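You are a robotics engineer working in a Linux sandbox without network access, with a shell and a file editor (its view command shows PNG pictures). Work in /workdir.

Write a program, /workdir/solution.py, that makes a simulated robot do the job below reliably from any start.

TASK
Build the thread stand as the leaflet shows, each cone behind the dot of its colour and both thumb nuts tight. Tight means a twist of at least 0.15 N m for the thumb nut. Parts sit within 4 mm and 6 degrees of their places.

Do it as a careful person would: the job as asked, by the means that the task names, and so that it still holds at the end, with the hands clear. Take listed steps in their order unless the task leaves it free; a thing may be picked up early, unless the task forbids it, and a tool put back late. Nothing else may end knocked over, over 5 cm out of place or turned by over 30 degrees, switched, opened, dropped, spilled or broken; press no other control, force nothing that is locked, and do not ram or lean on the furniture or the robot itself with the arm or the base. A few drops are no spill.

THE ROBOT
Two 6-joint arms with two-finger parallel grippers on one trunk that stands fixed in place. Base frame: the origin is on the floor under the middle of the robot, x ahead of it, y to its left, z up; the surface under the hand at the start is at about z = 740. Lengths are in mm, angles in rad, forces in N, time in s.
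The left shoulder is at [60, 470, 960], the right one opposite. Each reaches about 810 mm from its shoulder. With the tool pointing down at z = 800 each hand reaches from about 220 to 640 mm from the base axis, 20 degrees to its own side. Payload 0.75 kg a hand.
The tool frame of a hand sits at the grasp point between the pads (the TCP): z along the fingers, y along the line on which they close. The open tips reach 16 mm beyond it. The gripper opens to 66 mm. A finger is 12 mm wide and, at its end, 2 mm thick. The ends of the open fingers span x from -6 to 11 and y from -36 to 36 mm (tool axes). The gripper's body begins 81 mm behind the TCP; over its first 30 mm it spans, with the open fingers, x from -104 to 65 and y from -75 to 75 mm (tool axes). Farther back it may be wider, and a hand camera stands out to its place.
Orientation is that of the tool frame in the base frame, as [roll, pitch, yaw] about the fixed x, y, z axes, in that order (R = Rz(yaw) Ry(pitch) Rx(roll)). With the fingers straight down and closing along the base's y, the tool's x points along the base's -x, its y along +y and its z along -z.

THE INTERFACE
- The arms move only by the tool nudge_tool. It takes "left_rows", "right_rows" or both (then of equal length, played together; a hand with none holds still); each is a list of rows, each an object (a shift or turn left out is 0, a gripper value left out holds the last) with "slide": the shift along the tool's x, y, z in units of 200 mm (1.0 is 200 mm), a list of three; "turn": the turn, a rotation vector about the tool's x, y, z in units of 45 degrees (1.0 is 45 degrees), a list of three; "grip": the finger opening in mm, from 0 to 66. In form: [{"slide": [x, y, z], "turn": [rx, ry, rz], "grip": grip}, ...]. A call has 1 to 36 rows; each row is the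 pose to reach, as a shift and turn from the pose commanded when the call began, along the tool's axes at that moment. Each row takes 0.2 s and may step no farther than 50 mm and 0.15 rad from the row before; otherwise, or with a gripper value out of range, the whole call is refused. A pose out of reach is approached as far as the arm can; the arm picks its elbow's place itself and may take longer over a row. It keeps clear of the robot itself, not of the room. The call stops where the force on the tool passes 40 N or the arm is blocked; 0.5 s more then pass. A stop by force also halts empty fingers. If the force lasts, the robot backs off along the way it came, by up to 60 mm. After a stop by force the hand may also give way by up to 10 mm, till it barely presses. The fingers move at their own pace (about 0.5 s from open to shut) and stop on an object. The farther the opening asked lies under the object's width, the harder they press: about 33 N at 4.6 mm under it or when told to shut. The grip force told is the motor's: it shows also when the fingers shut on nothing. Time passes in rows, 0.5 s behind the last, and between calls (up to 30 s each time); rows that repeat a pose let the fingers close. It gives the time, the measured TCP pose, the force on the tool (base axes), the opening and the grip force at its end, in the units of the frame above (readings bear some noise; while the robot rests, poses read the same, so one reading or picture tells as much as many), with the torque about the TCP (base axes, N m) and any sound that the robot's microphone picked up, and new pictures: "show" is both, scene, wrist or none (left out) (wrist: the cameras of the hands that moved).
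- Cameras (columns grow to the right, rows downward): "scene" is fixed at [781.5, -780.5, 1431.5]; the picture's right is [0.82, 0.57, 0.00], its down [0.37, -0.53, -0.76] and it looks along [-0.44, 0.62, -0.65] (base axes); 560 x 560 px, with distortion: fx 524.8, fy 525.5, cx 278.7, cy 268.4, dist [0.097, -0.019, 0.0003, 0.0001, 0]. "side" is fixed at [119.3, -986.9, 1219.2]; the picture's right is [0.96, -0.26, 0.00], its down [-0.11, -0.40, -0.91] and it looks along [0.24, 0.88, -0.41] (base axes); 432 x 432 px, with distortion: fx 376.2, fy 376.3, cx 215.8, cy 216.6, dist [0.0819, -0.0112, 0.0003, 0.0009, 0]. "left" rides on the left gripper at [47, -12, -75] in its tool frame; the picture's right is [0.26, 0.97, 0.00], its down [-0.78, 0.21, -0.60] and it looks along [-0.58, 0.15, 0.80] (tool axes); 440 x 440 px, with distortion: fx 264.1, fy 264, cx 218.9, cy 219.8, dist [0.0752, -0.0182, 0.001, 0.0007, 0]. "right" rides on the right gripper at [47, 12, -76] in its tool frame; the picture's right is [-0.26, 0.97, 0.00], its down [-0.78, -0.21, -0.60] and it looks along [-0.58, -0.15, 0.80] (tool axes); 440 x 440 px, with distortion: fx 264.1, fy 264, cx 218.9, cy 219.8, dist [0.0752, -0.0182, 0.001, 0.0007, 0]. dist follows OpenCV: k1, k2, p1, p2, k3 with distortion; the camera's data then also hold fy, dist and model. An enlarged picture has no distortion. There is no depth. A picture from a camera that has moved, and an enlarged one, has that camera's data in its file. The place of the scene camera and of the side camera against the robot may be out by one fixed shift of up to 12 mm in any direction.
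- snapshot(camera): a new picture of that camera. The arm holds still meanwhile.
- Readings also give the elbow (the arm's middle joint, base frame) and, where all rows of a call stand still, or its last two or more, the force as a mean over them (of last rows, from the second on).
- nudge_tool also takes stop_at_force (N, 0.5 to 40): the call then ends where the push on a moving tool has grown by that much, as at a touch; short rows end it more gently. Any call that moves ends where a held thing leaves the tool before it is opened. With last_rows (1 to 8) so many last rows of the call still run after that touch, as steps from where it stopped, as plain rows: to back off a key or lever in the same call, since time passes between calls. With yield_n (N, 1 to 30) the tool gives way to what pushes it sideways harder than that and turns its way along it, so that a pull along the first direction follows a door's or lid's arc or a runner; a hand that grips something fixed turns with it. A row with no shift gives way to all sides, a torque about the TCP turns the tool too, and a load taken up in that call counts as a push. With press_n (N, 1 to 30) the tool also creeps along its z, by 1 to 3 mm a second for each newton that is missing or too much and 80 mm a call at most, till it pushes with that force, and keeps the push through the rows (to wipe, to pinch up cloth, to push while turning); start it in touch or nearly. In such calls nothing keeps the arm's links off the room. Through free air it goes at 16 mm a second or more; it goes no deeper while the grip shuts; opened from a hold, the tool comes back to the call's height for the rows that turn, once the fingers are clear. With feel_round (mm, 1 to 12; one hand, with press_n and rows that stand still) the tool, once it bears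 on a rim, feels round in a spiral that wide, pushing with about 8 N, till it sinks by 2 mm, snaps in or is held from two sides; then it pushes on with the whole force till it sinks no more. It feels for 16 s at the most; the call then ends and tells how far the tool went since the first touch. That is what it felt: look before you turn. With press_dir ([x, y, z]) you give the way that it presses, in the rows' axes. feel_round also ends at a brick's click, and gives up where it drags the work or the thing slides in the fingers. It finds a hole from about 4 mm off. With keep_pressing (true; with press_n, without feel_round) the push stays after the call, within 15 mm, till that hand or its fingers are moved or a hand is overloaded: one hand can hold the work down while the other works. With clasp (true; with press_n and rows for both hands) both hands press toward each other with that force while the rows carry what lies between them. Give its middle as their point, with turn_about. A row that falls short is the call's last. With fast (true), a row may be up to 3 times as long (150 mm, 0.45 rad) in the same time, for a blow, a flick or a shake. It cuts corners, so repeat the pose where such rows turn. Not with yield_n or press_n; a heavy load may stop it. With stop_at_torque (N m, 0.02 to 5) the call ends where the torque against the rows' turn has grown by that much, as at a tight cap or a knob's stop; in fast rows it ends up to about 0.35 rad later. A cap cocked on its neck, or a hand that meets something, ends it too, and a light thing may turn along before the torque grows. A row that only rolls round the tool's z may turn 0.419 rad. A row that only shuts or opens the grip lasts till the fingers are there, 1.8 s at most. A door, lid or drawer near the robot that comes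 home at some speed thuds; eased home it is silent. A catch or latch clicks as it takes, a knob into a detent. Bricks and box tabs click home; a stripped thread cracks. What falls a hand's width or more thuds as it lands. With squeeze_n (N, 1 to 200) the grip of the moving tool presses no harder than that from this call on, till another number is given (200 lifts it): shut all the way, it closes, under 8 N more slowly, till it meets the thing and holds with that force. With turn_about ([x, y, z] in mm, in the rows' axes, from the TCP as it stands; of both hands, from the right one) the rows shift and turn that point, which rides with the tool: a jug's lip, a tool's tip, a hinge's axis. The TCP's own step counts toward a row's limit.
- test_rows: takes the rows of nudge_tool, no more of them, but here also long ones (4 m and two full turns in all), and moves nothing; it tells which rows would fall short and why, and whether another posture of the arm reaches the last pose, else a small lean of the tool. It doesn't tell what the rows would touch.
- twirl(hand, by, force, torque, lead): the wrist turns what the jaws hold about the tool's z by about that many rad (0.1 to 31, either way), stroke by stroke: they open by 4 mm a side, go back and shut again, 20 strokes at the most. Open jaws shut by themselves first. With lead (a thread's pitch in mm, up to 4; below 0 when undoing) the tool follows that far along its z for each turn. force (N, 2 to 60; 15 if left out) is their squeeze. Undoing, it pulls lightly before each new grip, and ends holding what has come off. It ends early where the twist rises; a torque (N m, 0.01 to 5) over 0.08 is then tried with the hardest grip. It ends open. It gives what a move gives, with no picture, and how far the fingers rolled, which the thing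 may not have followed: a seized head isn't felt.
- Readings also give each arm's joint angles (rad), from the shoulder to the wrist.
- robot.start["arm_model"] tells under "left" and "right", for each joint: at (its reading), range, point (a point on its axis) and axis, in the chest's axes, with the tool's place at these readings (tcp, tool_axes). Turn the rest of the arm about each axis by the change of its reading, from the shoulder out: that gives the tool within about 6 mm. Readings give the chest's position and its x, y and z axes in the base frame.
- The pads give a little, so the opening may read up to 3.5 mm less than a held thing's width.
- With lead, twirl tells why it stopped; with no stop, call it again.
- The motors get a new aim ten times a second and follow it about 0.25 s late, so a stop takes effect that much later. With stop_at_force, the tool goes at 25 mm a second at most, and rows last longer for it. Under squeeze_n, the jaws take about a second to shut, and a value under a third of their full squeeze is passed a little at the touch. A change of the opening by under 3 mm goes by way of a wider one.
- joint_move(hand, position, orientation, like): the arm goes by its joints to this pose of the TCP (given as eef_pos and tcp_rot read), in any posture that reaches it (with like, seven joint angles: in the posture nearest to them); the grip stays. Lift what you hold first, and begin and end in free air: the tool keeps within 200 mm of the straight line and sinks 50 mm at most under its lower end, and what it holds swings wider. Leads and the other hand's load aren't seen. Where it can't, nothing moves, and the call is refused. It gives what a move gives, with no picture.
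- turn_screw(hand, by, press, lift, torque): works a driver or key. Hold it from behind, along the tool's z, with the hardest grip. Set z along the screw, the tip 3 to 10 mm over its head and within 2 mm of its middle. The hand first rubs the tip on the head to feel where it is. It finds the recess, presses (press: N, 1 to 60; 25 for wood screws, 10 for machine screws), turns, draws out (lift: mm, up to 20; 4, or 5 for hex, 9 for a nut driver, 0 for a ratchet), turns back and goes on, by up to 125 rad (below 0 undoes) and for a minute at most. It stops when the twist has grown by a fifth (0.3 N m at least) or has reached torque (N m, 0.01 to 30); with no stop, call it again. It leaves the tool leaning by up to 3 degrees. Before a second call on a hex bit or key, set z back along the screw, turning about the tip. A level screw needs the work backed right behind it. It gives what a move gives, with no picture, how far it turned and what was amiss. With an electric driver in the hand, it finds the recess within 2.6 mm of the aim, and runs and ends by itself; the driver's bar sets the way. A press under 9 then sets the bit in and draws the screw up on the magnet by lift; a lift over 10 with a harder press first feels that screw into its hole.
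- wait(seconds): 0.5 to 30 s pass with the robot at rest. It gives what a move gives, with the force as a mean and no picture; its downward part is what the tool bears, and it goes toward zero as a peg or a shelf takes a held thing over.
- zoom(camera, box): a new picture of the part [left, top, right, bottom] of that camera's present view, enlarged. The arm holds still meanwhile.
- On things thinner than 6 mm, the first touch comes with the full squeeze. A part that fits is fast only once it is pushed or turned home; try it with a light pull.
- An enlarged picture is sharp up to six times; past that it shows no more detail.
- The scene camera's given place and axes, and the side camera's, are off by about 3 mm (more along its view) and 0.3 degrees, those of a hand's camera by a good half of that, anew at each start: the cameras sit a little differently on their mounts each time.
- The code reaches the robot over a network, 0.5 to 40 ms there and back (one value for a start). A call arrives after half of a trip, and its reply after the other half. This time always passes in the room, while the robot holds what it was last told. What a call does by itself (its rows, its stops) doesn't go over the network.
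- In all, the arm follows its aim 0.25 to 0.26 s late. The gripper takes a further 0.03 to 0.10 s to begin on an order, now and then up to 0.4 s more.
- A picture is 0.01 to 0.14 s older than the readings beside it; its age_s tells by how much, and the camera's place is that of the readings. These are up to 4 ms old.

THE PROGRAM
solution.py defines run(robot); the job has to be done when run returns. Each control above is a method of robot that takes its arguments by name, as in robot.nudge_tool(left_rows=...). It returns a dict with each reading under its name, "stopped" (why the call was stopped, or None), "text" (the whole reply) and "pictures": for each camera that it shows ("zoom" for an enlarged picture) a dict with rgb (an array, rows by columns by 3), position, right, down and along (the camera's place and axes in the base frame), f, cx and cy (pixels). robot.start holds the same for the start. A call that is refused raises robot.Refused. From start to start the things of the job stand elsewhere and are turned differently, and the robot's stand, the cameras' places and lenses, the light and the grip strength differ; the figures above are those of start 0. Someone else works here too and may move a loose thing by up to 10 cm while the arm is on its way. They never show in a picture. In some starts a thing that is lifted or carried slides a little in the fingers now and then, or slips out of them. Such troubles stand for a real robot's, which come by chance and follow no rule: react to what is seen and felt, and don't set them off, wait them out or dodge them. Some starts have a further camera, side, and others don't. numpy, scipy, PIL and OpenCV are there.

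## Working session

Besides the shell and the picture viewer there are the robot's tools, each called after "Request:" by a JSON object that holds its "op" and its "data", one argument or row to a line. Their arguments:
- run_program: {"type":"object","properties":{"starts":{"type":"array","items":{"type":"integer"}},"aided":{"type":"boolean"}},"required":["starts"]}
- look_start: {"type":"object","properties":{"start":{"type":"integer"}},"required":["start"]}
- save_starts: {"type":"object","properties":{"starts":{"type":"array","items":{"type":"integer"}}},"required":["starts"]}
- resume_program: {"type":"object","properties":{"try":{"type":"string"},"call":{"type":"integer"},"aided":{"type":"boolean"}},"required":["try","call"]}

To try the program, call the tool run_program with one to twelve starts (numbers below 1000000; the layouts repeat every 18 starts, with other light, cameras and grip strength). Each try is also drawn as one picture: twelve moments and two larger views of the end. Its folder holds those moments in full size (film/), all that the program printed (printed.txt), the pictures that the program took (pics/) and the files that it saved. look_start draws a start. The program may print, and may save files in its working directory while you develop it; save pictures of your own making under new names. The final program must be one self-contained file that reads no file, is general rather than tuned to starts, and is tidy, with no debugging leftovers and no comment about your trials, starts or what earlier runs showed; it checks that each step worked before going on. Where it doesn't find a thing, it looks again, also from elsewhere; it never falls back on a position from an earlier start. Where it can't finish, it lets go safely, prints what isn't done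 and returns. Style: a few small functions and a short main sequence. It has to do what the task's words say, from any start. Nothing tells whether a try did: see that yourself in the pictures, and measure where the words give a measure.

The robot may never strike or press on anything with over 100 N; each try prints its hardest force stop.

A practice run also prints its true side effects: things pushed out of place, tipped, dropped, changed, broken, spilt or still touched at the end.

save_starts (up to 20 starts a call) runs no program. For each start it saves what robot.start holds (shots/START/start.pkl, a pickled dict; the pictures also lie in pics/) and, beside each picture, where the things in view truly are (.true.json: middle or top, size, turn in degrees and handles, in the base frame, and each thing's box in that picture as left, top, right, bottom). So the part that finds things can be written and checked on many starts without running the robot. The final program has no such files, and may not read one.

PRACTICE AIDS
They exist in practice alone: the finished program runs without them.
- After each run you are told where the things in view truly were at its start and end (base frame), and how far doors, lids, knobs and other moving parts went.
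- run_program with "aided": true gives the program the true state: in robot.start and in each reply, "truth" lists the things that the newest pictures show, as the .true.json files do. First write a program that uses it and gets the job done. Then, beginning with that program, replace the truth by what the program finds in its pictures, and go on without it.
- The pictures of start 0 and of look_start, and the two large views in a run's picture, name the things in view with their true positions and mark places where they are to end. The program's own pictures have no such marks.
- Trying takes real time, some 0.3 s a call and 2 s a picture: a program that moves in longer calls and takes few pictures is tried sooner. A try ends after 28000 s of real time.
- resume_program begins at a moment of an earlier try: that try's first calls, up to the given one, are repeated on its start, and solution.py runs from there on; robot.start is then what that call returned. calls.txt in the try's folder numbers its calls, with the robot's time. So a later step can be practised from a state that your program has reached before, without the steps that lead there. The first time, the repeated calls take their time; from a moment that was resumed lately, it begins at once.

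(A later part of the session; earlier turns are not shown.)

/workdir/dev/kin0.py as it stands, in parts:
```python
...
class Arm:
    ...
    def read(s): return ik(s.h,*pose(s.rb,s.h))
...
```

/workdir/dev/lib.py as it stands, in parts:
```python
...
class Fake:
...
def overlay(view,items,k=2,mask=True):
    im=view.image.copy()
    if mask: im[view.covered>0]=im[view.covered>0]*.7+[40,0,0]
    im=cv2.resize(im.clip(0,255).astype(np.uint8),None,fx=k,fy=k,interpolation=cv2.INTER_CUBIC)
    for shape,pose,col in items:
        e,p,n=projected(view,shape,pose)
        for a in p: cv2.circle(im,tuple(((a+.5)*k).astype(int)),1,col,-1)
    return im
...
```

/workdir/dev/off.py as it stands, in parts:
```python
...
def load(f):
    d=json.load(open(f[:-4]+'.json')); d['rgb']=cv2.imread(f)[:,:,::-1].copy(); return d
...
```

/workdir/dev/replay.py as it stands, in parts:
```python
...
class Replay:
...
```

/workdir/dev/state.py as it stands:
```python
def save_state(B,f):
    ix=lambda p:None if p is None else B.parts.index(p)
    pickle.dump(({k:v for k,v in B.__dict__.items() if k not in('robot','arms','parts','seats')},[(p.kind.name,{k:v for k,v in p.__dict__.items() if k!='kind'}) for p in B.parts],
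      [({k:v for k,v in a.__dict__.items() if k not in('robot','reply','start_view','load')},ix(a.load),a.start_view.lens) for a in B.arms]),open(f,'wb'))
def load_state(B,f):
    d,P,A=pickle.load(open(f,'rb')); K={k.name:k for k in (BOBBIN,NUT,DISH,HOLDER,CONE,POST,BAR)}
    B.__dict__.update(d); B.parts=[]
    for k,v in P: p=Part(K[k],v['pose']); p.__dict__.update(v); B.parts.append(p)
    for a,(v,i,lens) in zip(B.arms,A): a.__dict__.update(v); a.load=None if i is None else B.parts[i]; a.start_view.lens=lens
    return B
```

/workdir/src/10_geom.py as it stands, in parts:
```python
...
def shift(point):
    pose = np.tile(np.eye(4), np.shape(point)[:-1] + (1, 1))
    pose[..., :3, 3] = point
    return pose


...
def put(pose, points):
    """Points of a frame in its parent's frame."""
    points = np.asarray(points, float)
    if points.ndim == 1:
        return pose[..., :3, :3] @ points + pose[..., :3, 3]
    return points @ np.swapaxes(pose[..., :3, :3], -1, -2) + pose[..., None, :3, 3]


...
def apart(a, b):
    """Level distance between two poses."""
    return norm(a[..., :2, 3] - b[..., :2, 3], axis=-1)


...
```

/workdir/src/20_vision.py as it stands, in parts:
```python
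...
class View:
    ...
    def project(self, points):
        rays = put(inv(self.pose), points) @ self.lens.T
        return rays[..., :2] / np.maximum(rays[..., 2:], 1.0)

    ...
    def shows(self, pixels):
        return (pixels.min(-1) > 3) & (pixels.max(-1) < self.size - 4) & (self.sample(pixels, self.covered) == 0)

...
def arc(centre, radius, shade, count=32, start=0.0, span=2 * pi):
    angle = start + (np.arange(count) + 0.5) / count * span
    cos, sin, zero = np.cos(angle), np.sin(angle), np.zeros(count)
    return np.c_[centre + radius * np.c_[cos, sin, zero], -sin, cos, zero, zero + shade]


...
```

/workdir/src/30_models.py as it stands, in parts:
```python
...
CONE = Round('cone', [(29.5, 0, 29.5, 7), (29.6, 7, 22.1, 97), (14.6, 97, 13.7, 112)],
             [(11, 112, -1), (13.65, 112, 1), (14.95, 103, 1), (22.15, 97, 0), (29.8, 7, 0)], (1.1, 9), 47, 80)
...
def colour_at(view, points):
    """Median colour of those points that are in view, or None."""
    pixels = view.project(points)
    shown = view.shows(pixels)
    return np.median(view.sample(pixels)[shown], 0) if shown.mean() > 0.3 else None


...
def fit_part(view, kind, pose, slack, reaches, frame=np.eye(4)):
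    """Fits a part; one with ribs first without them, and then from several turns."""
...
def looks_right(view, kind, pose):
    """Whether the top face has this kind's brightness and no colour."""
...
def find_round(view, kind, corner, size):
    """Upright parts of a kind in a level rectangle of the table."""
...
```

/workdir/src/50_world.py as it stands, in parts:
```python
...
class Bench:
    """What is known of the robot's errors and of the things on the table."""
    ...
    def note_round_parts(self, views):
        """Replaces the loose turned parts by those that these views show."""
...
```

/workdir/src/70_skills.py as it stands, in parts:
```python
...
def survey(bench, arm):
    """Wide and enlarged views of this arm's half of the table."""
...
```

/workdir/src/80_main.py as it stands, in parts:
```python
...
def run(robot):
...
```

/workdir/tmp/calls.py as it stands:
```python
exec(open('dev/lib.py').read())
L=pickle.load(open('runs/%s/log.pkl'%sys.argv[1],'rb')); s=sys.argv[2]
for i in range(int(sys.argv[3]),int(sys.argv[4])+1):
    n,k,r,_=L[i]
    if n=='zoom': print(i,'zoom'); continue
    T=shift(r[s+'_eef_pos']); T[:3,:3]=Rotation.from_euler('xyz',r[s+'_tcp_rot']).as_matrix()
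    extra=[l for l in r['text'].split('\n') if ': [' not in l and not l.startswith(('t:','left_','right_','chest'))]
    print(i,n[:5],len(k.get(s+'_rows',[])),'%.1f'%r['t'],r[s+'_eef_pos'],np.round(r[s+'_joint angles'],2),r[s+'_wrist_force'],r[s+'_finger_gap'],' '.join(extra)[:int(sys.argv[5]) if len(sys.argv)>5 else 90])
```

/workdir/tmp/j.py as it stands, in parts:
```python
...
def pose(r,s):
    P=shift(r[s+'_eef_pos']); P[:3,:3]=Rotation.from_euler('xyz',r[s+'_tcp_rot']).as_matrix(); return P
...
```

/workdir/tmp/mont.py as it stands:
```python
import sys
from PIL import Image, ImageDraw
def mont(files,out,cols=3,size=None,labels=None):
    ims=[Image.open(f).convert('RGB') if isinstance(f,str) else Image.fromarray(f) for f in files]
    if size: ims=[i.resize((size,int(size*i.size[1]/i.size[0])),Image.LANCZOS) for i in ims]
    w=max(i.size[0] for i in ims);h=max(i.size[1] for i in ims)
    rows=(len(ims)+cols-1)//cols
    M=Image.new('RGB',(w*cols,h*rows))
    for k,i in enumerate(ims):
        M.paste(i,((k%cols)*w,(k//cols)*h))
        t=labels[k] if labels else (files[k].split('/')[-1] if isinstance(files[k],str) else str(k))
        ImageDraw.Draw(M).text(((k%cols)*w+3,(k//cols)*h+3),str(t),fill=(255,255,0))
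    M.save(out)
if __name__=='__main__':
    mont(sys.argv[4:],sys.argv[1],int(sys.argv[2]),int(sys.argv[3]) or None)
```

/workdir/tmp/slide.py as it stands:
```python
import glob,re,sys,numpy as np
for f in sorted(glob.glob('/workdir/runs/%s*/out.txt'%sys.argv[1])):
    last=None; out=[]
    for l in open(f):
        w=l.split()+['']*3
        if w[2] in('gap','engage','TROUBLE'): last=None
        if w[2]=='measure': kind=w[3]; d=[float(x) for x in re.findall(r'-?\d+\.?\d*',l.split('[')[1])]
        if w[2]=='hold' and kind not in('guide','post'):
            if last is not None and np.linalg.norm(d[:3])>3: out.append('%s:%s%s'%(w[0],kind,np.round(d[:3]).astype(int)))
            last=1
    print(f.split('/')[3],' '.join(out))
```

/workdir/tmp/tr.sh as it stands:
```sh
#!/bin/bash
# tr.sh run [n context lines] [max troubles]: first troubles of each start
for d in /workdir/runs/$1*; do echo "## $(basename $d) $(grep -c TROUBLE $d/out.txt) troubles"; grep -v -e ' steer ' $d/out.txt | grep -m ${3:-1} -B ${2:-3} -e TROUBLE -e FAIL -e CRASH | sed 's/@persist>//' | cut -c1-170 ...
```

```bash
cd /workdir && for s in 45 47 59 70; do tmp/tr.sh 026_start$s 3 3; done; python3 tmp/calls.py 026_start60 right 746 753 | cut -c1-130; awk '$1>=361 && $1<=395' runs/026_start62/out.txt | grep -v -e ' steer ' -e ' hold '| cut -c1-120; ls runs/026_start{51,54,62}/t*.jpg;  python3 tmp/mont.py tmp/a.png 3 640 runs/026_start51/t0463.jpg runs/026_start54/t0381.jpg runs/026_start62/t0437.jpg
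```

```text
## 026_start45 3 troubles
105 70s direct 9.74 right -10.00
108 92s measure bobbin right 1.00 34 [ -4.4 -27.1 -0.8] 2.37
110 94s measure bobbin right 0.00 0 [0. 0. 0.] 2.37
110 94s TROUBLE the bobbin is not where it was fit_on>fetch>pick>grasp>reach_for>sight_grip
--
543 524s plan right 104.59 -75.00 189.93 7.00 [300. 60. 900.]
546 532s measure post right 0.93 51 [10. 0.2 0. ] 0.24
548 534s measure post right 0.85 56 [-10.1 -2. 0. ] 0.86
548 534s TROUBLE the post does not keep still fit_on>fetch>hand_over>pick>grasp>reach_for
--
832 838s nut z -1.35
834 842s stroke -0.15 1.93 23.80 33.20 stopped in row 15 (left hand): the torque grew by the amount asked; the commanded pose is now the measured one
837 847s measure thumb nut left 0.09 11 [-12.6 3.5 4.9] 1.07
837 847s TROUBLE the thumb nut is not on its stud tighten>wind_back
## 026_start47 1 troubles
304 300s === seat holder [36.5 11. 34. ]
304 300s direct 0.24 left 0.00
306 302s measure holder left 0.23 26 [ 36.8 -11.4 11.8] 4.81
306 302s TROUBLE the holder is not where it was fit_on>fetch>pick>grasp>reach_for>sight_grip
## 026_start59 1 troubles
140 125s locate right 0.99 264
140 125s === seat dish [-109.5 11. 16. ]
142 132s measure dish right 0.35 12 [ 15.6 -50.6 7. ] 5.01
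142 132s TROUBLE the dish is not where it was fit_on>fetch>pick>grasp>reach_for>sight_grip
## 026_start70 3 troubles
251 249s direct 6.49 right 0.00
253 256s measure dish right 0.98 130 [-9.2 2. 0. ] 0.09
255 258s measure dish right 0.02 3 [ 5.5 -8.2 -1.6] 2.26
255 258s TROUBLE the dish is not where it was fit_on>fetch>pick>grasp>reach_for>sight_grip
--
811 853s measure thumb nut left 0.60 108 [ 0.5 0.3 -0.6] 0.63
812 855s nut z 0.31
814 859s stroke -0.24 1.81 23.20 33.30 stopped in row 13 (left hand): the torque grew by the amount asked; the commanded pose is now the measured one
815 860s TROUBLE row 1 steps farther than a row can; nothing moved tighten>wind_back>follow>send>f>call>_answer
--
991 1038s measure thumb nut right 0.62 110 [ 0.5 0.4 -0.6] 1.51
994 1042s nut z 1.17
996 1046s stroke -0.31 2.20 23.20 32.80 stopped in row 15 (right hand): the torque grew by the amount asked; the commanded pose is now the measured one
997 1047s TROUBLE row 1 steps farther than a row can; nothing moved tighten>wind_back>follow>send>f>call>_answer
746 zoom
747 nudge 28 746.9 [334.9, -1.3, 799.1] [1.04 0.89 0.   1.04 0.   1.26 0.06] [2.9, 3.0, 4.5] 23.5 
748 zoom
749 nudge 2 748.0 [337.1, -3.6, 797.7] [1.03 0.89 0.   1.04 0.   1.25 0.06] [1.7, 3.5, -0.6] 23.5 
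750 nudge 7 749.9 [336.6, -3.9, 760.9] [1.03 0.94 0.   1.06 0.   1.17 0.07] [-9.0, -13.3, 12.9] 23.5 
751 nudge 1 750.7 [336.1, -4.6, 758.4] [1.03 0.95 0.   1.06 0.   1.17 0.06] [1.9, 3.9, 1.7] 35.5 stops so far: 1, the hardest at 4
752 joint 0 751.5 [335.7, -4.6, 758.5] [1.03 0.95 0.   1.06 0.   1.17 0.06] [-1.6, -0.5, -0.7] 35.5 stops so far: 1, the hardest a
753 joint 0 752.3 [335.7, -4.5, 758.6] [1.03 0.95 0.   1.06 0.   1.17 0.06] [-0.3, -1.4, 0.3] 35.5 stops so far: 1, the hardest at
361 364s measure holder left 0.84 149 [ 0.8 -0.5 -0.7] 0.15
361 364s === seat holder [-36.5 11. 34. ]
361 364s plan room cone [590.3 281.2 746. ]
363 369s measure cone left 0.84 143 [-0.8 -0.2 -0.6] 0.39
365 370s measure cone left 0.79 134 [0.4 0.1 0.8] 0.32
368 374s gap 46.00
369 374s measure cone left 0.67 91 [-0.5 0.6 1.5] 0.63
371 376s measure cone left 0.85 115 [-1.2 0.7 0.1] 0.46
371 376s relay [250. -48. 740.] 0.02
373 380s measure cone left 0.84 112 [-0. -0.4 -0.1] 0.22
378 386s direct 4.19 left 30.00
380 389s measure holder left 0.95 135 [-0.9 0.6 1. ] 0.37
382 390s measure holder left 0.87 123 [ 0.2 0.2 -0.2] 0.34
387 395s gap 39.80
388 395s measure holder left 0.92 120 [-0.2 0.3 -0. ] 0.46
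390 396s measure holder left 0.87 113 [-0. -0. 0.] 0.14
392 399s measure holder left 0.86 112 [-0. 0. -0.1] 0.24
393 399s base left 1.00 39 [ 1. -0.2 0.3 0.1 -0.4 -0.3]
runs/026_start51/t0463.jpg
runs/026_start51/t0533.jpg
runs/026_start51/t0599.jpg
runs/026_start51/t0665.jpg
runs/026_start51/t0731.jpg
runs/026_start51/t0734.jpg
runs/026_start54/t0381.jpg
runs/026_start54/t0451.jpg
runs/026_start54/t0517.jpg
runs/026_start54/t0583.jpg
runs/026_start54/t0649.jpg
runs/026_start54/t0652.jpg
runs/026_start62/t0437.jpg
runs/026_start62/t0594.jpg
runs/026_start62/t0664.jpg
runs/026_start62/t0730.jpg
runs/026_start62/t0796.jpg
runs/026_start62/t0862.jpg
runs/026_start62/t0865.jpg
```

View /workdir/tmp/a.png

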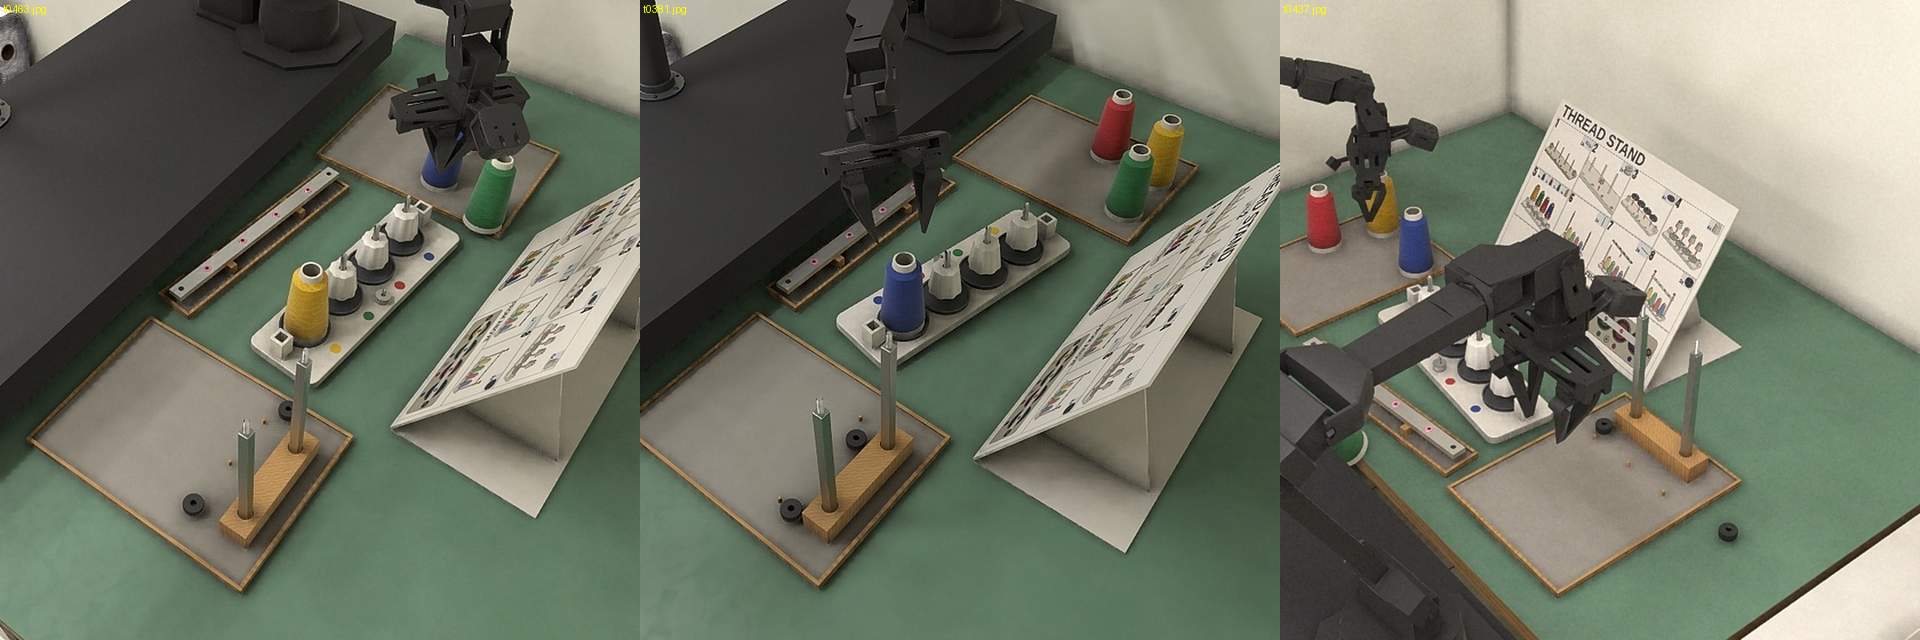

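```bash
cd /workdir && grep -l "left the tool" runs/*/out.txt; grep -h "left the tool" runs/*/out.txt | cut -c1-200; cat dev/lib.py | head -60; cat tmp/t24.py; cat tmp/t11.py
```

```text
runs/023_start16/out.txt
runs/024_start31/out.txt
runs/026_start48/out.txt
runs/026_start51/out.txt
big 329.3 [440.3, 185.4, 982.8] -0.972 0.0 1.4 0.0 stopped in row 1 (left hand): the held thing left the tool; the commanded pose is now the measured one []
427 438s TROUBLE stopped in row 4 (left hand): the held thing left the tool; the commanded pose is now the measured one @persist>fit_on>fetch>pick>glide>follow>send
658 651s TROUBLE stopped in row 1 (left hand): the held thing left the tool; the commanded pose is now the measured one @persist>fit_bar>lift_bar>glide>follow>send
463 480s TROUBLE stopped in row 8 (left hand): the held thing left the tool; the commanded pose is now the measured one @persist>fit_on>sight_seat>carry>travel>follow>send
import os,sys,glob,json,pickle,time
os.environ['OPENBLAS_NUM_THREADS']='1'
for f in sorted(glob.glob('/workdir/src/*.py')): exec(compile(open(f).read(),f,'exec'))
sys.path.insert(0,'/workdir/tmp')
from mont import mont
np.set_printoptions(precision=2,suppress=True,linewidth=170)
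def loadpic(f):
    d=json.load(open(f[:-4]+'.json')); d['rgb']=cv2.imread(f)[:,:,::-1].copy(); return d
def truth(s):
    T={}
    for f in glob.glob(f'/workdir/shots/{s%18}/pics/*.true.json'):
        for t in json.load(open(f))['things']: T[(t['name'],*t['centre'])]=t
    return list(T.values())
class Fake:
    def __init__(s,n=0): s.start=pickle.load(open(f'/workdir/shots/{n}/start.pkl','rb'))
    def zoom(s,camera,box): return {'pictures':{'zoom':s.start['pictures'][camera]}}
def overlay(view,items,k=2,mask=True):
    im=view.image.copy()
    if mask: im[view.covered>0]=im[view.covered>0]*.7+[40,0,0]
    im=cv2.resize(im.clip(0,255).astype(np.uint8),None,fx=k,fy=k,interpolation=cv2.INTER_CUBIC)
    for shape,pose,col in items:
        e,p,n=projected(view,shape,pose)
        for a in p: cv2.circle(im,tuple(((a+.5)*k).astype(int)),1,col,-1)
    return im
def views(run):
    V,place,err=pickle.load(open(f'/workdir/runs/{run}/views.pkl','rb')); out=[]
    for s,t,d in V:
        v=object.__new__(View); v.__dict__.update(d); v.image=v.image.astype(np.float32); v.side=s; v.tag=t; out.append(v)
    return out,place,err
def log(*a,**k): pass
def loadv(f):
    s,d,pose,extra=pickle.load(open(f,'rb')); v=object.__new__(View); v.__dict__.update(d)
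    v.image=cv2.imdecode(v.image,-1).astype(np.float32); v.covered=cv2.imdecode(v.covered,-1); v.s=s; v.found=pose; v.extra=extra; v.file=f; return v
exec(open('dev/lib.py').read())
def zooms(run):
    R='runs/'+run; L=pickle.load(open(R+'/log.pkl','rb')); P=sorted(glob.glob(R+'/pics/*_zoom.png'),key=lambda f:int(os.path.basename(f).split('_')[0]))
    P=[f for f in P if json.load(open(f[:-4]+'.json'))['position'][2]<1400]
    return [(i,k,r,f) for (i,k,r),f in zip([(i,k,r) for i,(n,k,r,_) in enumerate(L) if n=='zoom'],P)]
if __name__=='__main__':
  ims=[]
  for run,N in (('024_start26',7),('024_start29',13),('024_start18',0),('024_start27',0),('024_start33',0)):
    B=Bench(Fake(0)); B.colours=['blue','red','green','yellow']; B.place=np.array([400,0,-pi/2]); S=list_seats(B)
    for i,k,r,f in zooms(run):
        p=r['pictures']['zoom']; arm=B.arms[k['camera']=='left']
        if k['box']==[0,0,440,440] and norm((forward(arm.side,posture(arm,*FIRST_LOOKS[0]))@arm.mount)[:3,3]-p['position'])<45 and (i<150 or N):
            cargo=[corners(b,2) for s in S[:N*(i>150)] for b in Part(s.kind,s.place).bodies]
            v=View(loadpic(f)); m=find_base(v,cargo,np.eye(4)); print(run,i,k['camera'],len(cargo),round(m.share,2),m.count,m.pose[:3,3],np.degrees(heading(m.pose)).round())
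            if i>150: ims.append(overlay(v,[(base_outline,m.pose,(255,0,255))],1))
  cv2.imwrite('tmp/a.png',np.hstack([ims[0],ims[1],ims[-2],ims[-1]])[:,:,::-1])
exec(open('dev/lib.py').read())
for n in (0,1,3,5,7,9,13,16):
    V,pl,err=views(f'012_start{n}'); B=Bench(Fake(n)); B.place=pl; B.colours=['blue','red','green','yellow']; t=time.time()
    for v in V: v.pose=up(2)@v.pose
    B.note_fixtures([v for v in V if v.tag in('survey','first')]); B.note_round_parts([v for v in V if v.tag=='tile'])
    s=f"{n} wall {put(B.fixtures[1][0],[200,0,0])[1]:.0f} "+''.join((p.colour or p.kind.name)[0] for p in B.parts)+' %.0fs '%(time.time()-t); t=time.time()
    pickle.dump((B.place,B.trays,B.fixtures,B.leaflet,[(p.kind.name,p.pose,p.colour) for p in B.parts]),open(f'tmp/bench{n}.pkl','wb'))
    for seat in []:
        goal=B.base@seat.place; part=min([p for p in B.parts if p.kind is seat.kind and p.colour==seat.colour and not p.seated],key=lambda p:apart(p.pose,goal))
        d=lambda r:'%s%.0f(%.0f)'%(r[1].side[0],np.degrees(np.arcsin(-r[2][2,0])),r[0])
        r=best_carry(B,part,part.pose,goal,seat.depth,part.kind.grips[:8])
        if r[0]<np.inf: s+=' '+d(r)
        else:
            for spot in free_spots(B,part):
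                a=best_carry(B,part,part.pose,spot,30,part.kind.grips); b=best_carry(B,part,spot,goal,seat.depth,part.kind.grips[:8])
                if a[0]+b[0]<np.inf: s+=f' {d(a)}>{spot[0,3]:.0f},{spot[1,3]:.0f}>{d(b)}'; break
            else: s+=' FAIL'
        part.pose=goal; part.seated=True
    print(s,'%.0fs'%(time.time()-t))
```

```bash
cd /workdir && cat dev/replay.py dev/state.py dev/devhead.py dev/tail_f.py dev/build.sh; df -h /workdir | tail -1; du -sh runs | tail -1; awk '$1>=420 && $1<=428' runs/024_start31/out.txt | cut -c1-120
```

```text
# usage: replay.py run call[,call..] -> runs/RUN/state<call>.pkl (bench state just before the call after it)
import os,sys,glob,pickle,tempfile
os.environ['OPENBLAS_NUM_THREADS']='1'
R='/workdir/runs/'+sys.argv[1]; CALLS=sorted(map(int,sys.argv[2].split(',')))
from functools import partial
exec(compile(open(R+'/solution.py').read(),R+'/solution.py','exec'))
exec(open('/workdir/dev/state.py').read())
os.chdir(tempfile.mkdtemp())
OLD=pickle.load(open(R+'/log.pkl','rb')); PICS=sorted(glob.glob(R+'/pics/*_zoom.png'),key=lambda f:int(os.path.basename(f).split('_')[0]))
rgb=lambda f:cv2.imread(f)[:,:,::-1].copy()
BB=[]; init=Bench.__init__
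def init2(s,r): init(s,r); BB.append(s)
Bench.__init__=init2
class Replay:
    class Refused(Exception): pass
    def __init__(s):
        s.start=OLD[0][2]; s.i=0
        for k,v in s.start['pictures'].items(): v['rgb']=rgb(f'{R}/pics/000_{k}.png')
    def __getattr__(s,name):
        def f(**kw):
            if kw.get('camera')=='scene' and kw.get('box')==[130,70,530,470]: return {'pictures':{'zoom':{'rgb':rgb(PICS.pop(0))}}}
            if s.i in CALLS:
                save_state(BB[0],f'{R}/state{s.i}.pkl')
                if s.i==CALLS[-1]: os._exit(0)
            s.i+=1; n,k,r,_=OLD[s.i]; assert n==name,(s.i,n,name)
            if name=='zoom': r['pictures']['zoom']['rgb']=rgb(PICS.pop(0))
            return r
        return f
run(Replay()); print('ran to the end',open('out.txt').read()[-200:])
def save_state(B,f):
    ix=lambda p:None if p is None else B.parts.index(p)
    pickle.dump(({k:v for k,v in B.__dict__.items() if k not in('robot','arms','parts','seats')},[(p.kind.name,{k:v for k,v in p.__dict__.items() if k!='kind'}) for p in B.parts],
      [({k:v for k,v in a.__dict__.items() if k not in('robot','reply','start_view','load')},ix(a.load),a.start_view.lens) for a in B.arms]),open(f,'wb'))
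def load_state(B,f):
    d,P,A=pickle.load(open(f,'rb')); K={k.name:k for k in (BOBBIN,NUT,DISH,HOLDER,CONE,POST,BAR)}
    B.__dict__.update(d); B.parts=[]
    for k,v in P: p=Part(K[k],v['pose']); p.__dict__.update(v); B.parts.append(p)
    for a,(v,i,lens) in zip(B.arms,A): a.__dict__.update(v); a.load=None if i is None else B.parts[i]; a.start_view.lens=lens
    return B


# ================= DEV =================
import pickle, time, sys, traceback
LOG=[]
class Rec:
    def __init__(s,robot): s.r=robot; s.Refused=robot.Refused; s.start=robot.start; s.n=0; s.t=0; s.truth=robot.start.get('truth'); LOG.append(('start',{},s.strip(robot.start),0))
    def strip(s,r):
        d=dict(r); d['pictures']={k:{a:b for a,b in v.items() if a!='rgb'} for k,v in r.get('pictures',{}).items()}; return d
    def __getattr__(s,name):
        def f(**kw):
            t=time.time(); r=getattr(s.r,name)(**kw); s.n+=1; s.t=r.get('t',s.t)
            if r.get('truth'): s.truth=r['truth']
            LOG.append((name,kw,s.strip(r),time.time()-t)); return r
        return f
    def save(s): pickle.dump(LOG,open('log.pkl','wb'))
np.set_printoptions(precision=2,suppress=True,linewidth=170)
OUT=[None,None,0]
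def log(*a,view=None,shape=None,pose=None,extra=None,snap=0):
    if OUT[0] is None: OUT[0]=open('out.txt','w')
    f=lambda x:'%.2f'%x if isinstance(x,(float,np.floating)) else ' '.join(map(f,x)) if isinstance(x,list) else str(np.round(x,1)) if isinstance(x,np.ndarray) else str(x)
    s=' '.join(f(x) for x in a); rb=OUT[1]
    if snap:
        cv2.imwrite('t%04d.jpg'%rb.n,rb.r.zoom(camera='scene',box=[130,70,530,470])['pictures']['zoom']['rgb'][:,:,::-1]); s+=' @'+'>'.join(f.name for f in traceback.extract_tb(sys.exc_info()[2]))
    if view is not None:
        im=view.image.copy(); im[view.covered>0]=im[view.covered>0]*.8+[25,0,0]; im=im.clip(0,255).astype(np.uint8)
        if shape is not None:
            for p in projected(view,shape,pose)[1]: cv2.circle(im,tuple(((p)*16).astype(int)),10,(255,0,255),-1,cv2.LINE_AA,4)
        cv2.imwrite('m%04d.jpg'%rb.n,im[:,:,::-1])
        d=dict(view.__dict__); d['image']=cv2.imencode('.png',d['image'].astype(np.uint8))[1]; d['covered']=cv2.imencode('.png',d['covered'])[1]
        pickle.dump((s,d,pose,extra),open('v%04d.pkl'%rb.n,'wb'))
    OUT[0].write('%d %.0fs %s\n'%(rb.n,rb.t,' '.join(s.split()))); OUT[0].flush()
def WHICH(robot):
    D={(316.2, 158.9, 1079.8): 0, (355.4, 219.3, 1047.9): 1, (333.2, 114.4, 1034.5): 2, (326.6, 133.6, 1013.0): 3, (349.1, 229.9, 1081.5): 4, (351.7, 226.2, 1064.8): 5, (368.2, 195.8, 1035.8): 6, (336.7, 247.0, 1053.5): 7, (387.1, 155.0, 955.8): 8, (367.0, 198.3, 1043.0): 9, (390.9, 284.2, 1045.7): 10, (354.8, 220.0, 1071.8): 11, (368.1, 197.2, 1018.3): 12, (444.3, 326.0, 985.6): 13, (329.7, 127.4, 1009.4): 14, (427.8, 298.1, 977.4): 15, (312.6, 165.5, 1041.4): 16, (375.1, 233.3, 997.5): 17}
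    k=min(D,key=lambda k:norm(np.subtract(k,robot.start['left_eef_pos'])))
    return D[k] if norm(np.subtract(k,robot.start['left_eef_pos']))<1 else -1
main=run
def run(robot):
    rb=OUT[1]=Rec(robot)
    try: main(rb); log('END',snap=1)
    except Exception as e: log('CRASH',repr(e),traceback.extract_tb(e.__traceback__)[-1].lineno,snap=1); print('CRASH',repr(e))
    finally: rb.save()
#!/bin/bash
cd /workdir; cat src/*.py > solution.py; if [ -n "$1" ]; then cat dev/devhead.py dev/tail_$1.py >> solution.py; fi; python3 -c "import ast;ast.parse(open('solution.py').read())"
/dev/vda        252G  7.5G   74G  10% /
5.9G	runs
420 429s measure cone left 0.64 112 [ 1. 0.5 -1. ] 0.14
420 429s === seat cone [-109.5 11. 19. ]
420 429s direct 0.04 left 0.00
422 431s measure cone left 0.65 116 [ 0.8 0. -0.7] 0.37
423 432s steer [-0.5 -1.1 -0.3]
424 434s steer [-1.1 -0.1 0.6]
425 435s gap 47.40
426 435s measure cone left 0.79 110 [-0.4 0.7 1.3] 0.58
426 435s hold [ 1.9 0.9 87.8] [-0.1 -0.3] 47.40
427 438s TROUBLE stopped in row 4 (left hand): the held thing left the tool; the commanded pose is now the measured one 
```

```bash
cd /workdir && cat > dev/survey.py <<'E'
# usage: survey.py run [k]  -> runs/RUN/survey<k>.pkl (views) + surveystate<k>.pkl, for the k-th look_around
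import sys
K=int(sys.argv[2]) if len(sys.argv)>2 else 0
sys.argv=[sys.argv[0],sys.argv[1],'999999']
src=open('/workdir/dev/replay.py').read()
exec(src[:src.index('run(Replay())')])
N=[0]; WIDE=[None]; nb=Bench.note_bar; nr=Bench.note_round_parts
def pack(V): return [dict(v.__dict__,image=cv2.imencode('.png',v.image.astype(np.uint8))[1],covered=cv2.imencode('.png',v.covered)[1]) for v in V]
def nb2(s,v): WIDE[0]=v; nb(s,v)
def nr2(s,v):
    if N[0]==K:
        pickle.dump((pack(WIDE[0]),pack(v)),open(f'{R}/survey{K}.pkl','wb')); save_state(s,f'{R}/surveystate{K}.pkl'); os._exit(0)
    N[0]+=1; nr(s,v)
Bench.note_bar=nb2; Bench.note_round_parts=nr2
run(Replay())
E
cat >> dev/lib.py <<'E'
exec(open('/workdir/dev/state.py').read())
def surveyed(run,k=0):
    R='/workdir/runs/'+run; out=[]
    for V in pickle.load(open(f'{R}/survey{k}.pkl','rb')):
        out.append([])
        for d in V:
            v=object.__new__(View); v.__dict__.update(d); v.image=cv2.imdecode(v.image,-1).astype(np.float32); v.covered=cv2.imdecode(v.covered,-1); out[-1].append(v)
    return load_state(Bench(Fake(0)),f'{R}/surveystate{k}.pkl'),out[0],out[1]
E
time (ls runs | grep -e ^025 -e ^026 | xargs -P2 -n1 python3 dev/survey.py); ls runs/*/survey0.pkl | wc -l; (python3 dev/survey.py 026_start51 1 > /dev/null 2>&1 &)
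```

```text
24
real	0m38.331s
user	1m9.157s
sys	0m3.786s
```

```bash
cd /workdir && cat > tmp/t30.py <<'E'
exec(open('dev/lib.py').read())
B,wide,close=surveyed('026_start54')
P=shift([402,410,746]); ims=[]
for i,v in enumerate(close):
    px=v.project(put(P,[[0,0,112]]))
    if v.shows(px)[0]:
        m=fit_part(v,CONE,P,[3,3,3,.01,.01,5],[8,6,4,3,2]); ms=find_round(v,CONE,(170,-700),(700,1400))
        kind=CONE;pose=m.pose
        face = colour_at(v, put(pose, arc((0, 0, kind.height), (kind.rings[0][0] + kind.rings[1][0]) / 2, 0)[:, :3]))
        ground = colour_at(v, put(pose, arc((0, 0, 0), kind.radius + 14, 0)[:, :3]))
        print(i,round(m.share,2),m.count,m.pose[:3,3],face,ground,looks_right(v,CONE,m.pose),[(x.pose[:2,3].round(),round(x.share,2)) for x in ms])
        ims.append(overlay(v,[(CONE.outline,m.pose,(255,0,255))],1))
mont(ims[:8],'tmp/a.png',4)
E
python3 tmp/t30.py
```

```text
22 0.16 25 [401.23 410.1  743.55] [164.33 149.46 133.34] [169.73 156.91 141.71] False []
23 0.77 99 [395.53 413.03 744.27] [255.   255.   252.03] [178.88 165.8  150.59] True [(array([395., 302.]), np.float64(0.79)), (array([482., 301.]), np.float64(0.75)), (array([483., 398.]), np.float64(0.85))]
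24 0.92 79 [397.93 409.92 746.78] [255.   254.72 252.79] [175.11 133.17 116.42] True []
26 0.93 76 [398.16 408.89 746.89] [255.   255.   234.19] [140.   107.86  95.86] True [(array([487., 394.]), np.float64(0.8))]
31 0.12 11 [402.2  409.75 747.71] [200.44  85.62  77.06] [145.09 127.53 112.68] False [(array([483., 302.]), np.float64(0.77)), (array([483., 398.]), np.float64(0.75))]
```

View /workdir/tmp/a.png

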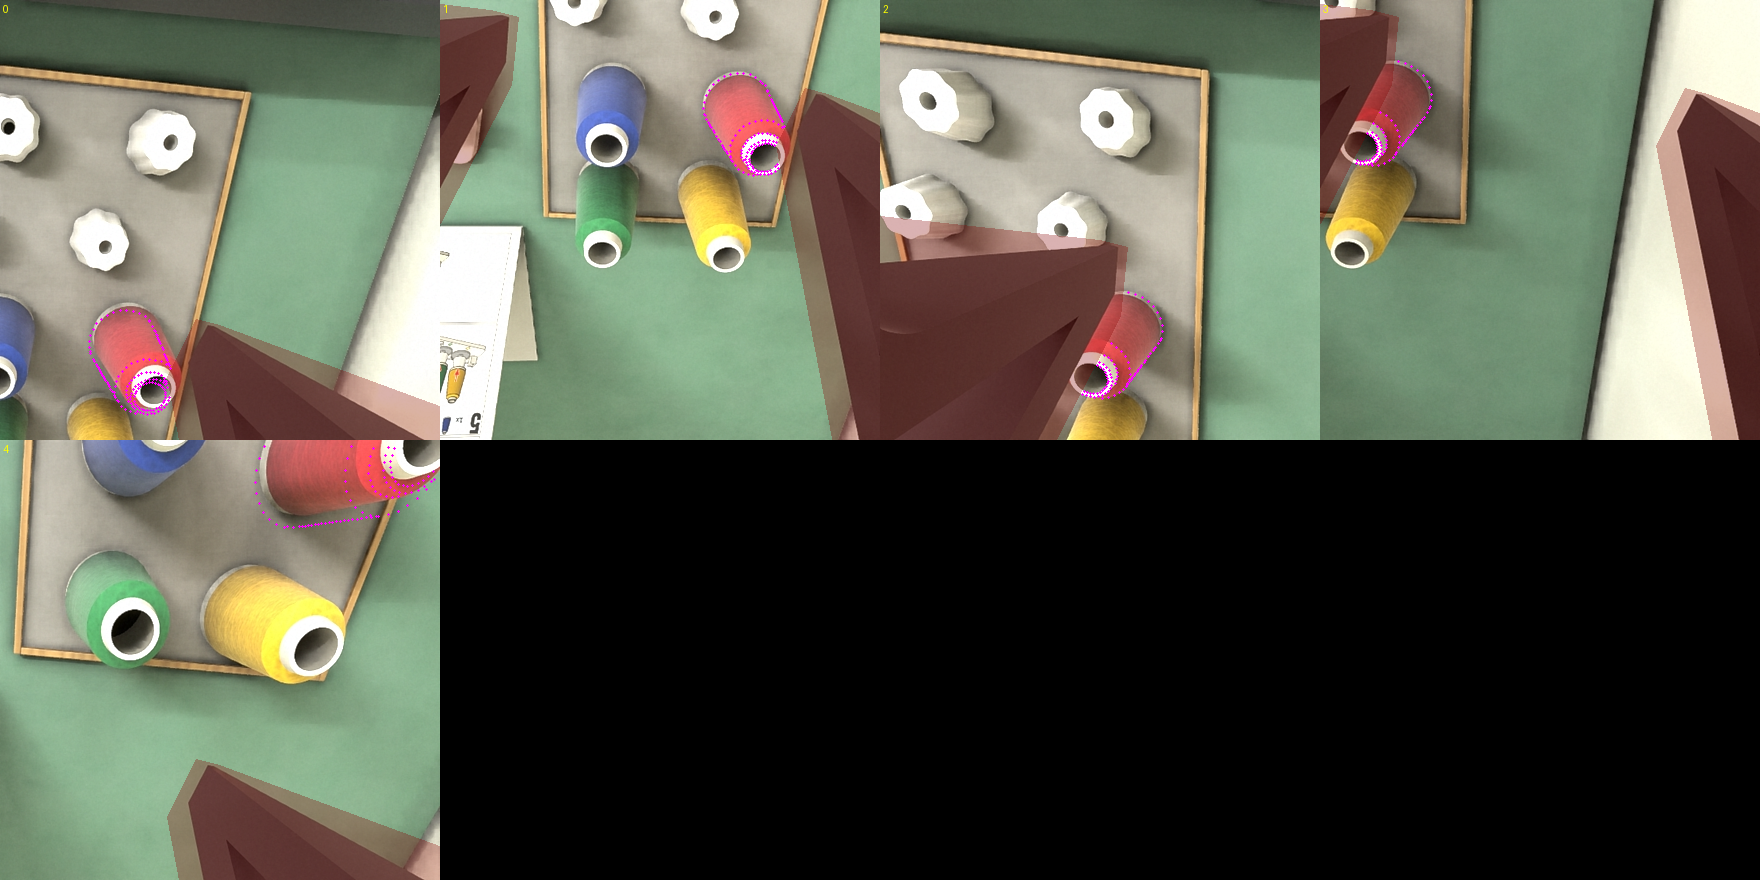

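```bash
cd /workdir && cat > tmp/t31.py <<'E'
exec(open('dev/lib.py').read())
for R in sorted(glob.glob('runs/'+sys.argv[1])):
    B,wide,close=surveyed(R[5:],int(sys.argv[2]) if len(sys.argv)>2 else 0); F={}; fr=find_round; t=time.time()
    def find_round(v,k,*a):
        m=fr(v,k,*a); F.setdefault(k.name,[]).extend(m); return m
    B.note_round_parts(close); find_round=fr; s=R[9:]+' %.0fs'%(time.time()-t)
    for p in B.loose:
        ms=[m for m in F[p.kind.name] if apart(m.pose,p.pose)<12]
        s+=' %s%d/%.0f'%((p.colour or p.kind.name)[:2],len(ms),100*max([m.share for m in ms]+[0]))
    print(s,flush=True)
E
(python3 tmp/t31.py '025*' > tmp/o1.txt &) ; python3 tmp/t31.py '026*' > tmp/o2.txt; sleep 5; cat tmp/o1.txt tmp/o2.txt; python3 tmp/slide.py 026 | cut -c1-150 | head -40
```

```text
start23 8s ye5/95 re2/89 bl2/85 gr3/91 di6/97 di4/100 di4/95 di4/89 ho4/97 ho2/97 ho4/97 ho4/95 th8/92 th7/93 bo5/87
start25 8s ye4/85 bl2/83 re2/83 gr3/83 di5/100 di3/96 di4/98 di4/99 ho3/100 ho3/92 ho3/95 ho3/93 th7/98 th6/89 bo4/93
start28 8s ye3/91 re3/96 bl2/87 gr2/88 di7/100 di3/95 di5/97 di7/100 ho3/97 ho2/97 ho4/100 ho4/99 th7/96 th7/93 bo6/100
start32 8s ye3/83 re2/83 bl2/84 gr3/76 di3/90 di3/92 di4/91 di4/87 ho4/97 ho3/92 ho4/94 ho4/94 th5/96 th6/88 bo2/82
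start34 8s re2/83 bl2/80 ye3/78 gr3/81 di3/99 di3/92 di3/92 di4/97 ho3/91 ho4/89 ho2/84 ho3/92 th6/88 th4/95 bo6/89
start35 8s ye3/93 bl3/87 re2/90 gr4/85 di8/98 di3/89 di4/90 di6/82 ho3/99 ho3/99 ho5/98 ho3/97 th7/90 th6/88 bo5/88
start36 8s gr3/82 ye2/75 re2/74 bl2/64 di3/93 di6/96 di4/89 di3/95 ho3/81 ho2/77 ho2/80 ho3/80 th8/87 th5/83 bo7/85
start38 9s bl2/89 gr4/94 ye3/87 re2/91 di2/93 di6/86 di2/86 di3/82 ho4/98 ho4/97 ho4/97 ho5/97 th8/90 th7/91 bo4/89
start39 9s ye4/88 re1/78 bl2/78 gr3/79 di2/98 di4/97 di4/99 di6/100 ho2/83 ho4/80 ho4/81 ho4/78 th7/91 th7/95 bo5/95
start40 9s ye4/82 re3/85 bl3/75 gr3/79 di4/97 di2/90 di4/93 di5/90 ho2/92 ho3/91 ho3/89 ho5/89 th7/91 th5/92 bo6/100
start42 8s ye3/85 bl2/81 re2/78 gr3/77 di2/95 di6/98 di4/97 di4/94 ho2/96 ho4/88 ho4/91 ho5/93 th7/94 th6/92 bo5/95
start44 9s re4/91 bl4/89 gr4/86 ye2/74 di7/91 di6/86 di3/85 di3/81 ho5/95 ho6/97 ho4/97 ho4/94 th6/90 th5/90 bo4/78
start45 8s gr3/85 bl2/78 ye4/78 re2/75 di3/99 di3/98 di4/99 di4/97 ho2/91 ho3/92 ho5/94 ho2/83 th7/93 th6/89 bo4/98
start47 8s bl4/85 ye4/85 re2/84 gr3/83 di5/100 di2/87 di4/89 di4/87 ho4/97 ho2/97 ho4/93 ho4/95 th6/92 th8/93 bo9/91
start48 9s bl2/79 ye5/88 gr2/75 re2/74 di4/95 di2/90 di3/87 di6/87 ho2/91 ho4/87 ho4/91 ho2/80 th7/84 th1/59 bo2/90
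start49 8s gr2/81 bl4/77 ye2/72 re2/70 di2/99 di4/99 di6/98 di4/94 ho4/99 ho4/91 ho2/96 ho5/89 th6/88 th4/87 bo7/89
start51 8s bl2/87 re2/85 ye3/83 gr4/87 di7/100 di2/96 di5/99 di7/90 ho3/97 ho2/95 ho3/100 ho3/93 th7/90 th4/88 bo4/85
start54 8s bl3/85 ye3/85 gr3/77 di6/88 di2/83 di4/78 di4/82 ho4/94 ho2/89 ho2/87 ho3/81 th8/88 th6/86 bo7/89
start55 9s ye4/91 bl2/89 gr4/93 re2/87 di5/85 di2/78 di6/85 di3/73 ho4/96 ho3/100 ho4/97 ho4/97 th6/83 th6/90 bo7/97
start59 9s re1/88 ye4/83 gr3/81 bl2/79 di6/98 di4/97 di4/100 di4/93 ho4/97 ho2/94 ho4/98 ho4/92 th8/96 th7/93 bo5/90
start60 9s ye3/88 bl2/88 gr3/82 re2/83 di2/95 di4/99 di6/100 di4/98 ho3/97 ho4/91 ho4/95 ho5/96 th5/91 th7/95 bo5/98
start62 9s bl3/92 re4/84 gr3/81 ye1/81 di6/97 di6/96 di3/100 di3/87 ho4/91 ho4/95 ho6/95 ho5/96 th7/94 th5/95 bo4/97
start64 9s ye3/92 bl2/86 re3/95 gr2/89 di7/94 di2/86 di5/85 di3/73 ho3/97 ho2/96 ho4/100 ho4/99 th7/90 th7/89 bo6/96
start70 8s ye3/86 gr3/88 re2/88 bl2/86 di3/98 di4/99 di3/100 di3/97 ho4/99 ho3/94 ho2/97 ho3/97 th6/98 th5/95 bo5/90
026_start45 
026_start47 
026_start48 
026_start49 315:dish[ 0  0 -4] 541:cone[-1  0 -4]
026_start51 349:holder[ -1   0 -10]
026_start54 
026_start55 
026_start59 
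026_start60 
026_start62 
026_start64 
026_start70 
```

```bash
cd /workdir && r=runs/026_start45; python3 tmp/calls.py 026_start45 left 832 840 | cut -c1-150; ls runs/024_start31/t*.jpg; python3 tmp/mont.py tmp/a.png 4 440 $r/m0837.jpg $r/m0546.jpg $r/m0548.jpg runs/024_start31/t0427.jpg
```

```text
832 nudge 2 838.1 [343.3, 160.4, 983.6] [ 0.86  0.24  0.    1.52 -0.07  1.41  2.82] [9.4, -9.5, 2.4] 35.3 
833 nudge 1 839.0 [343.1, 160.3, 983.6] [ 0.86  0.24  0.    1.52 -0.07  1.41  2.82] [8.0, -9.3, 0.0] 23.8 
834 nudge 17 842.4 [341.5, 160.7, 983.1] [ 0.87  0.23  0.    1.53 -0.07  1.4  -1.93] [-0.1, -0.8, -0.6] 23.8 stopped in row 15 (left hand): the torque
835 nudge 1 843.7 [341.6, 160.8, 983.1] [ 0.87  0.23  0.    1.53 -0.07  1.4  -1.91] [-1.1, 0.5, -1.5] 35.6 
836 nudge 13 846.8 [322.7, 141.2, 977.8] [ 0.92  0.24  0.    1.54 -0.04  1.37  2.83] [-5.7, -6.0, 2.3] 34.0 
837 zoom
838 joint 0 848.3 [322.8, 141.2, 977.8] [ 0.92  0.24  0.    1.54 -0.04  1.37  2.83] [-5.2, -5.4, 3.3] 34.3 
839 nudge 0 850.1 [322.9, 141.2, 977.8] [ 0.92  0.24  0.    1.54 -0.04  1.37  2.83] [-6.5, -4.9, 3.0] 34.3 
840 nudge 0 850.8 [322.9, 141.1, 977.8] [ 0.92  0.24  0.    1.54 -0.04  1.37  2.83] [-5.5, -5.2, 2.8] 34.3 
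runs/024_start31/t0156.jpg
runs/024_start31/t0427.jpg
runs/024_start31/t0539.jpg
runs/024_start31/t0541.jpg
runs/024_start31/t0543.jpg
runs/024_start31/t0545.jpg
runs/024_start31/t0547.jpg
```

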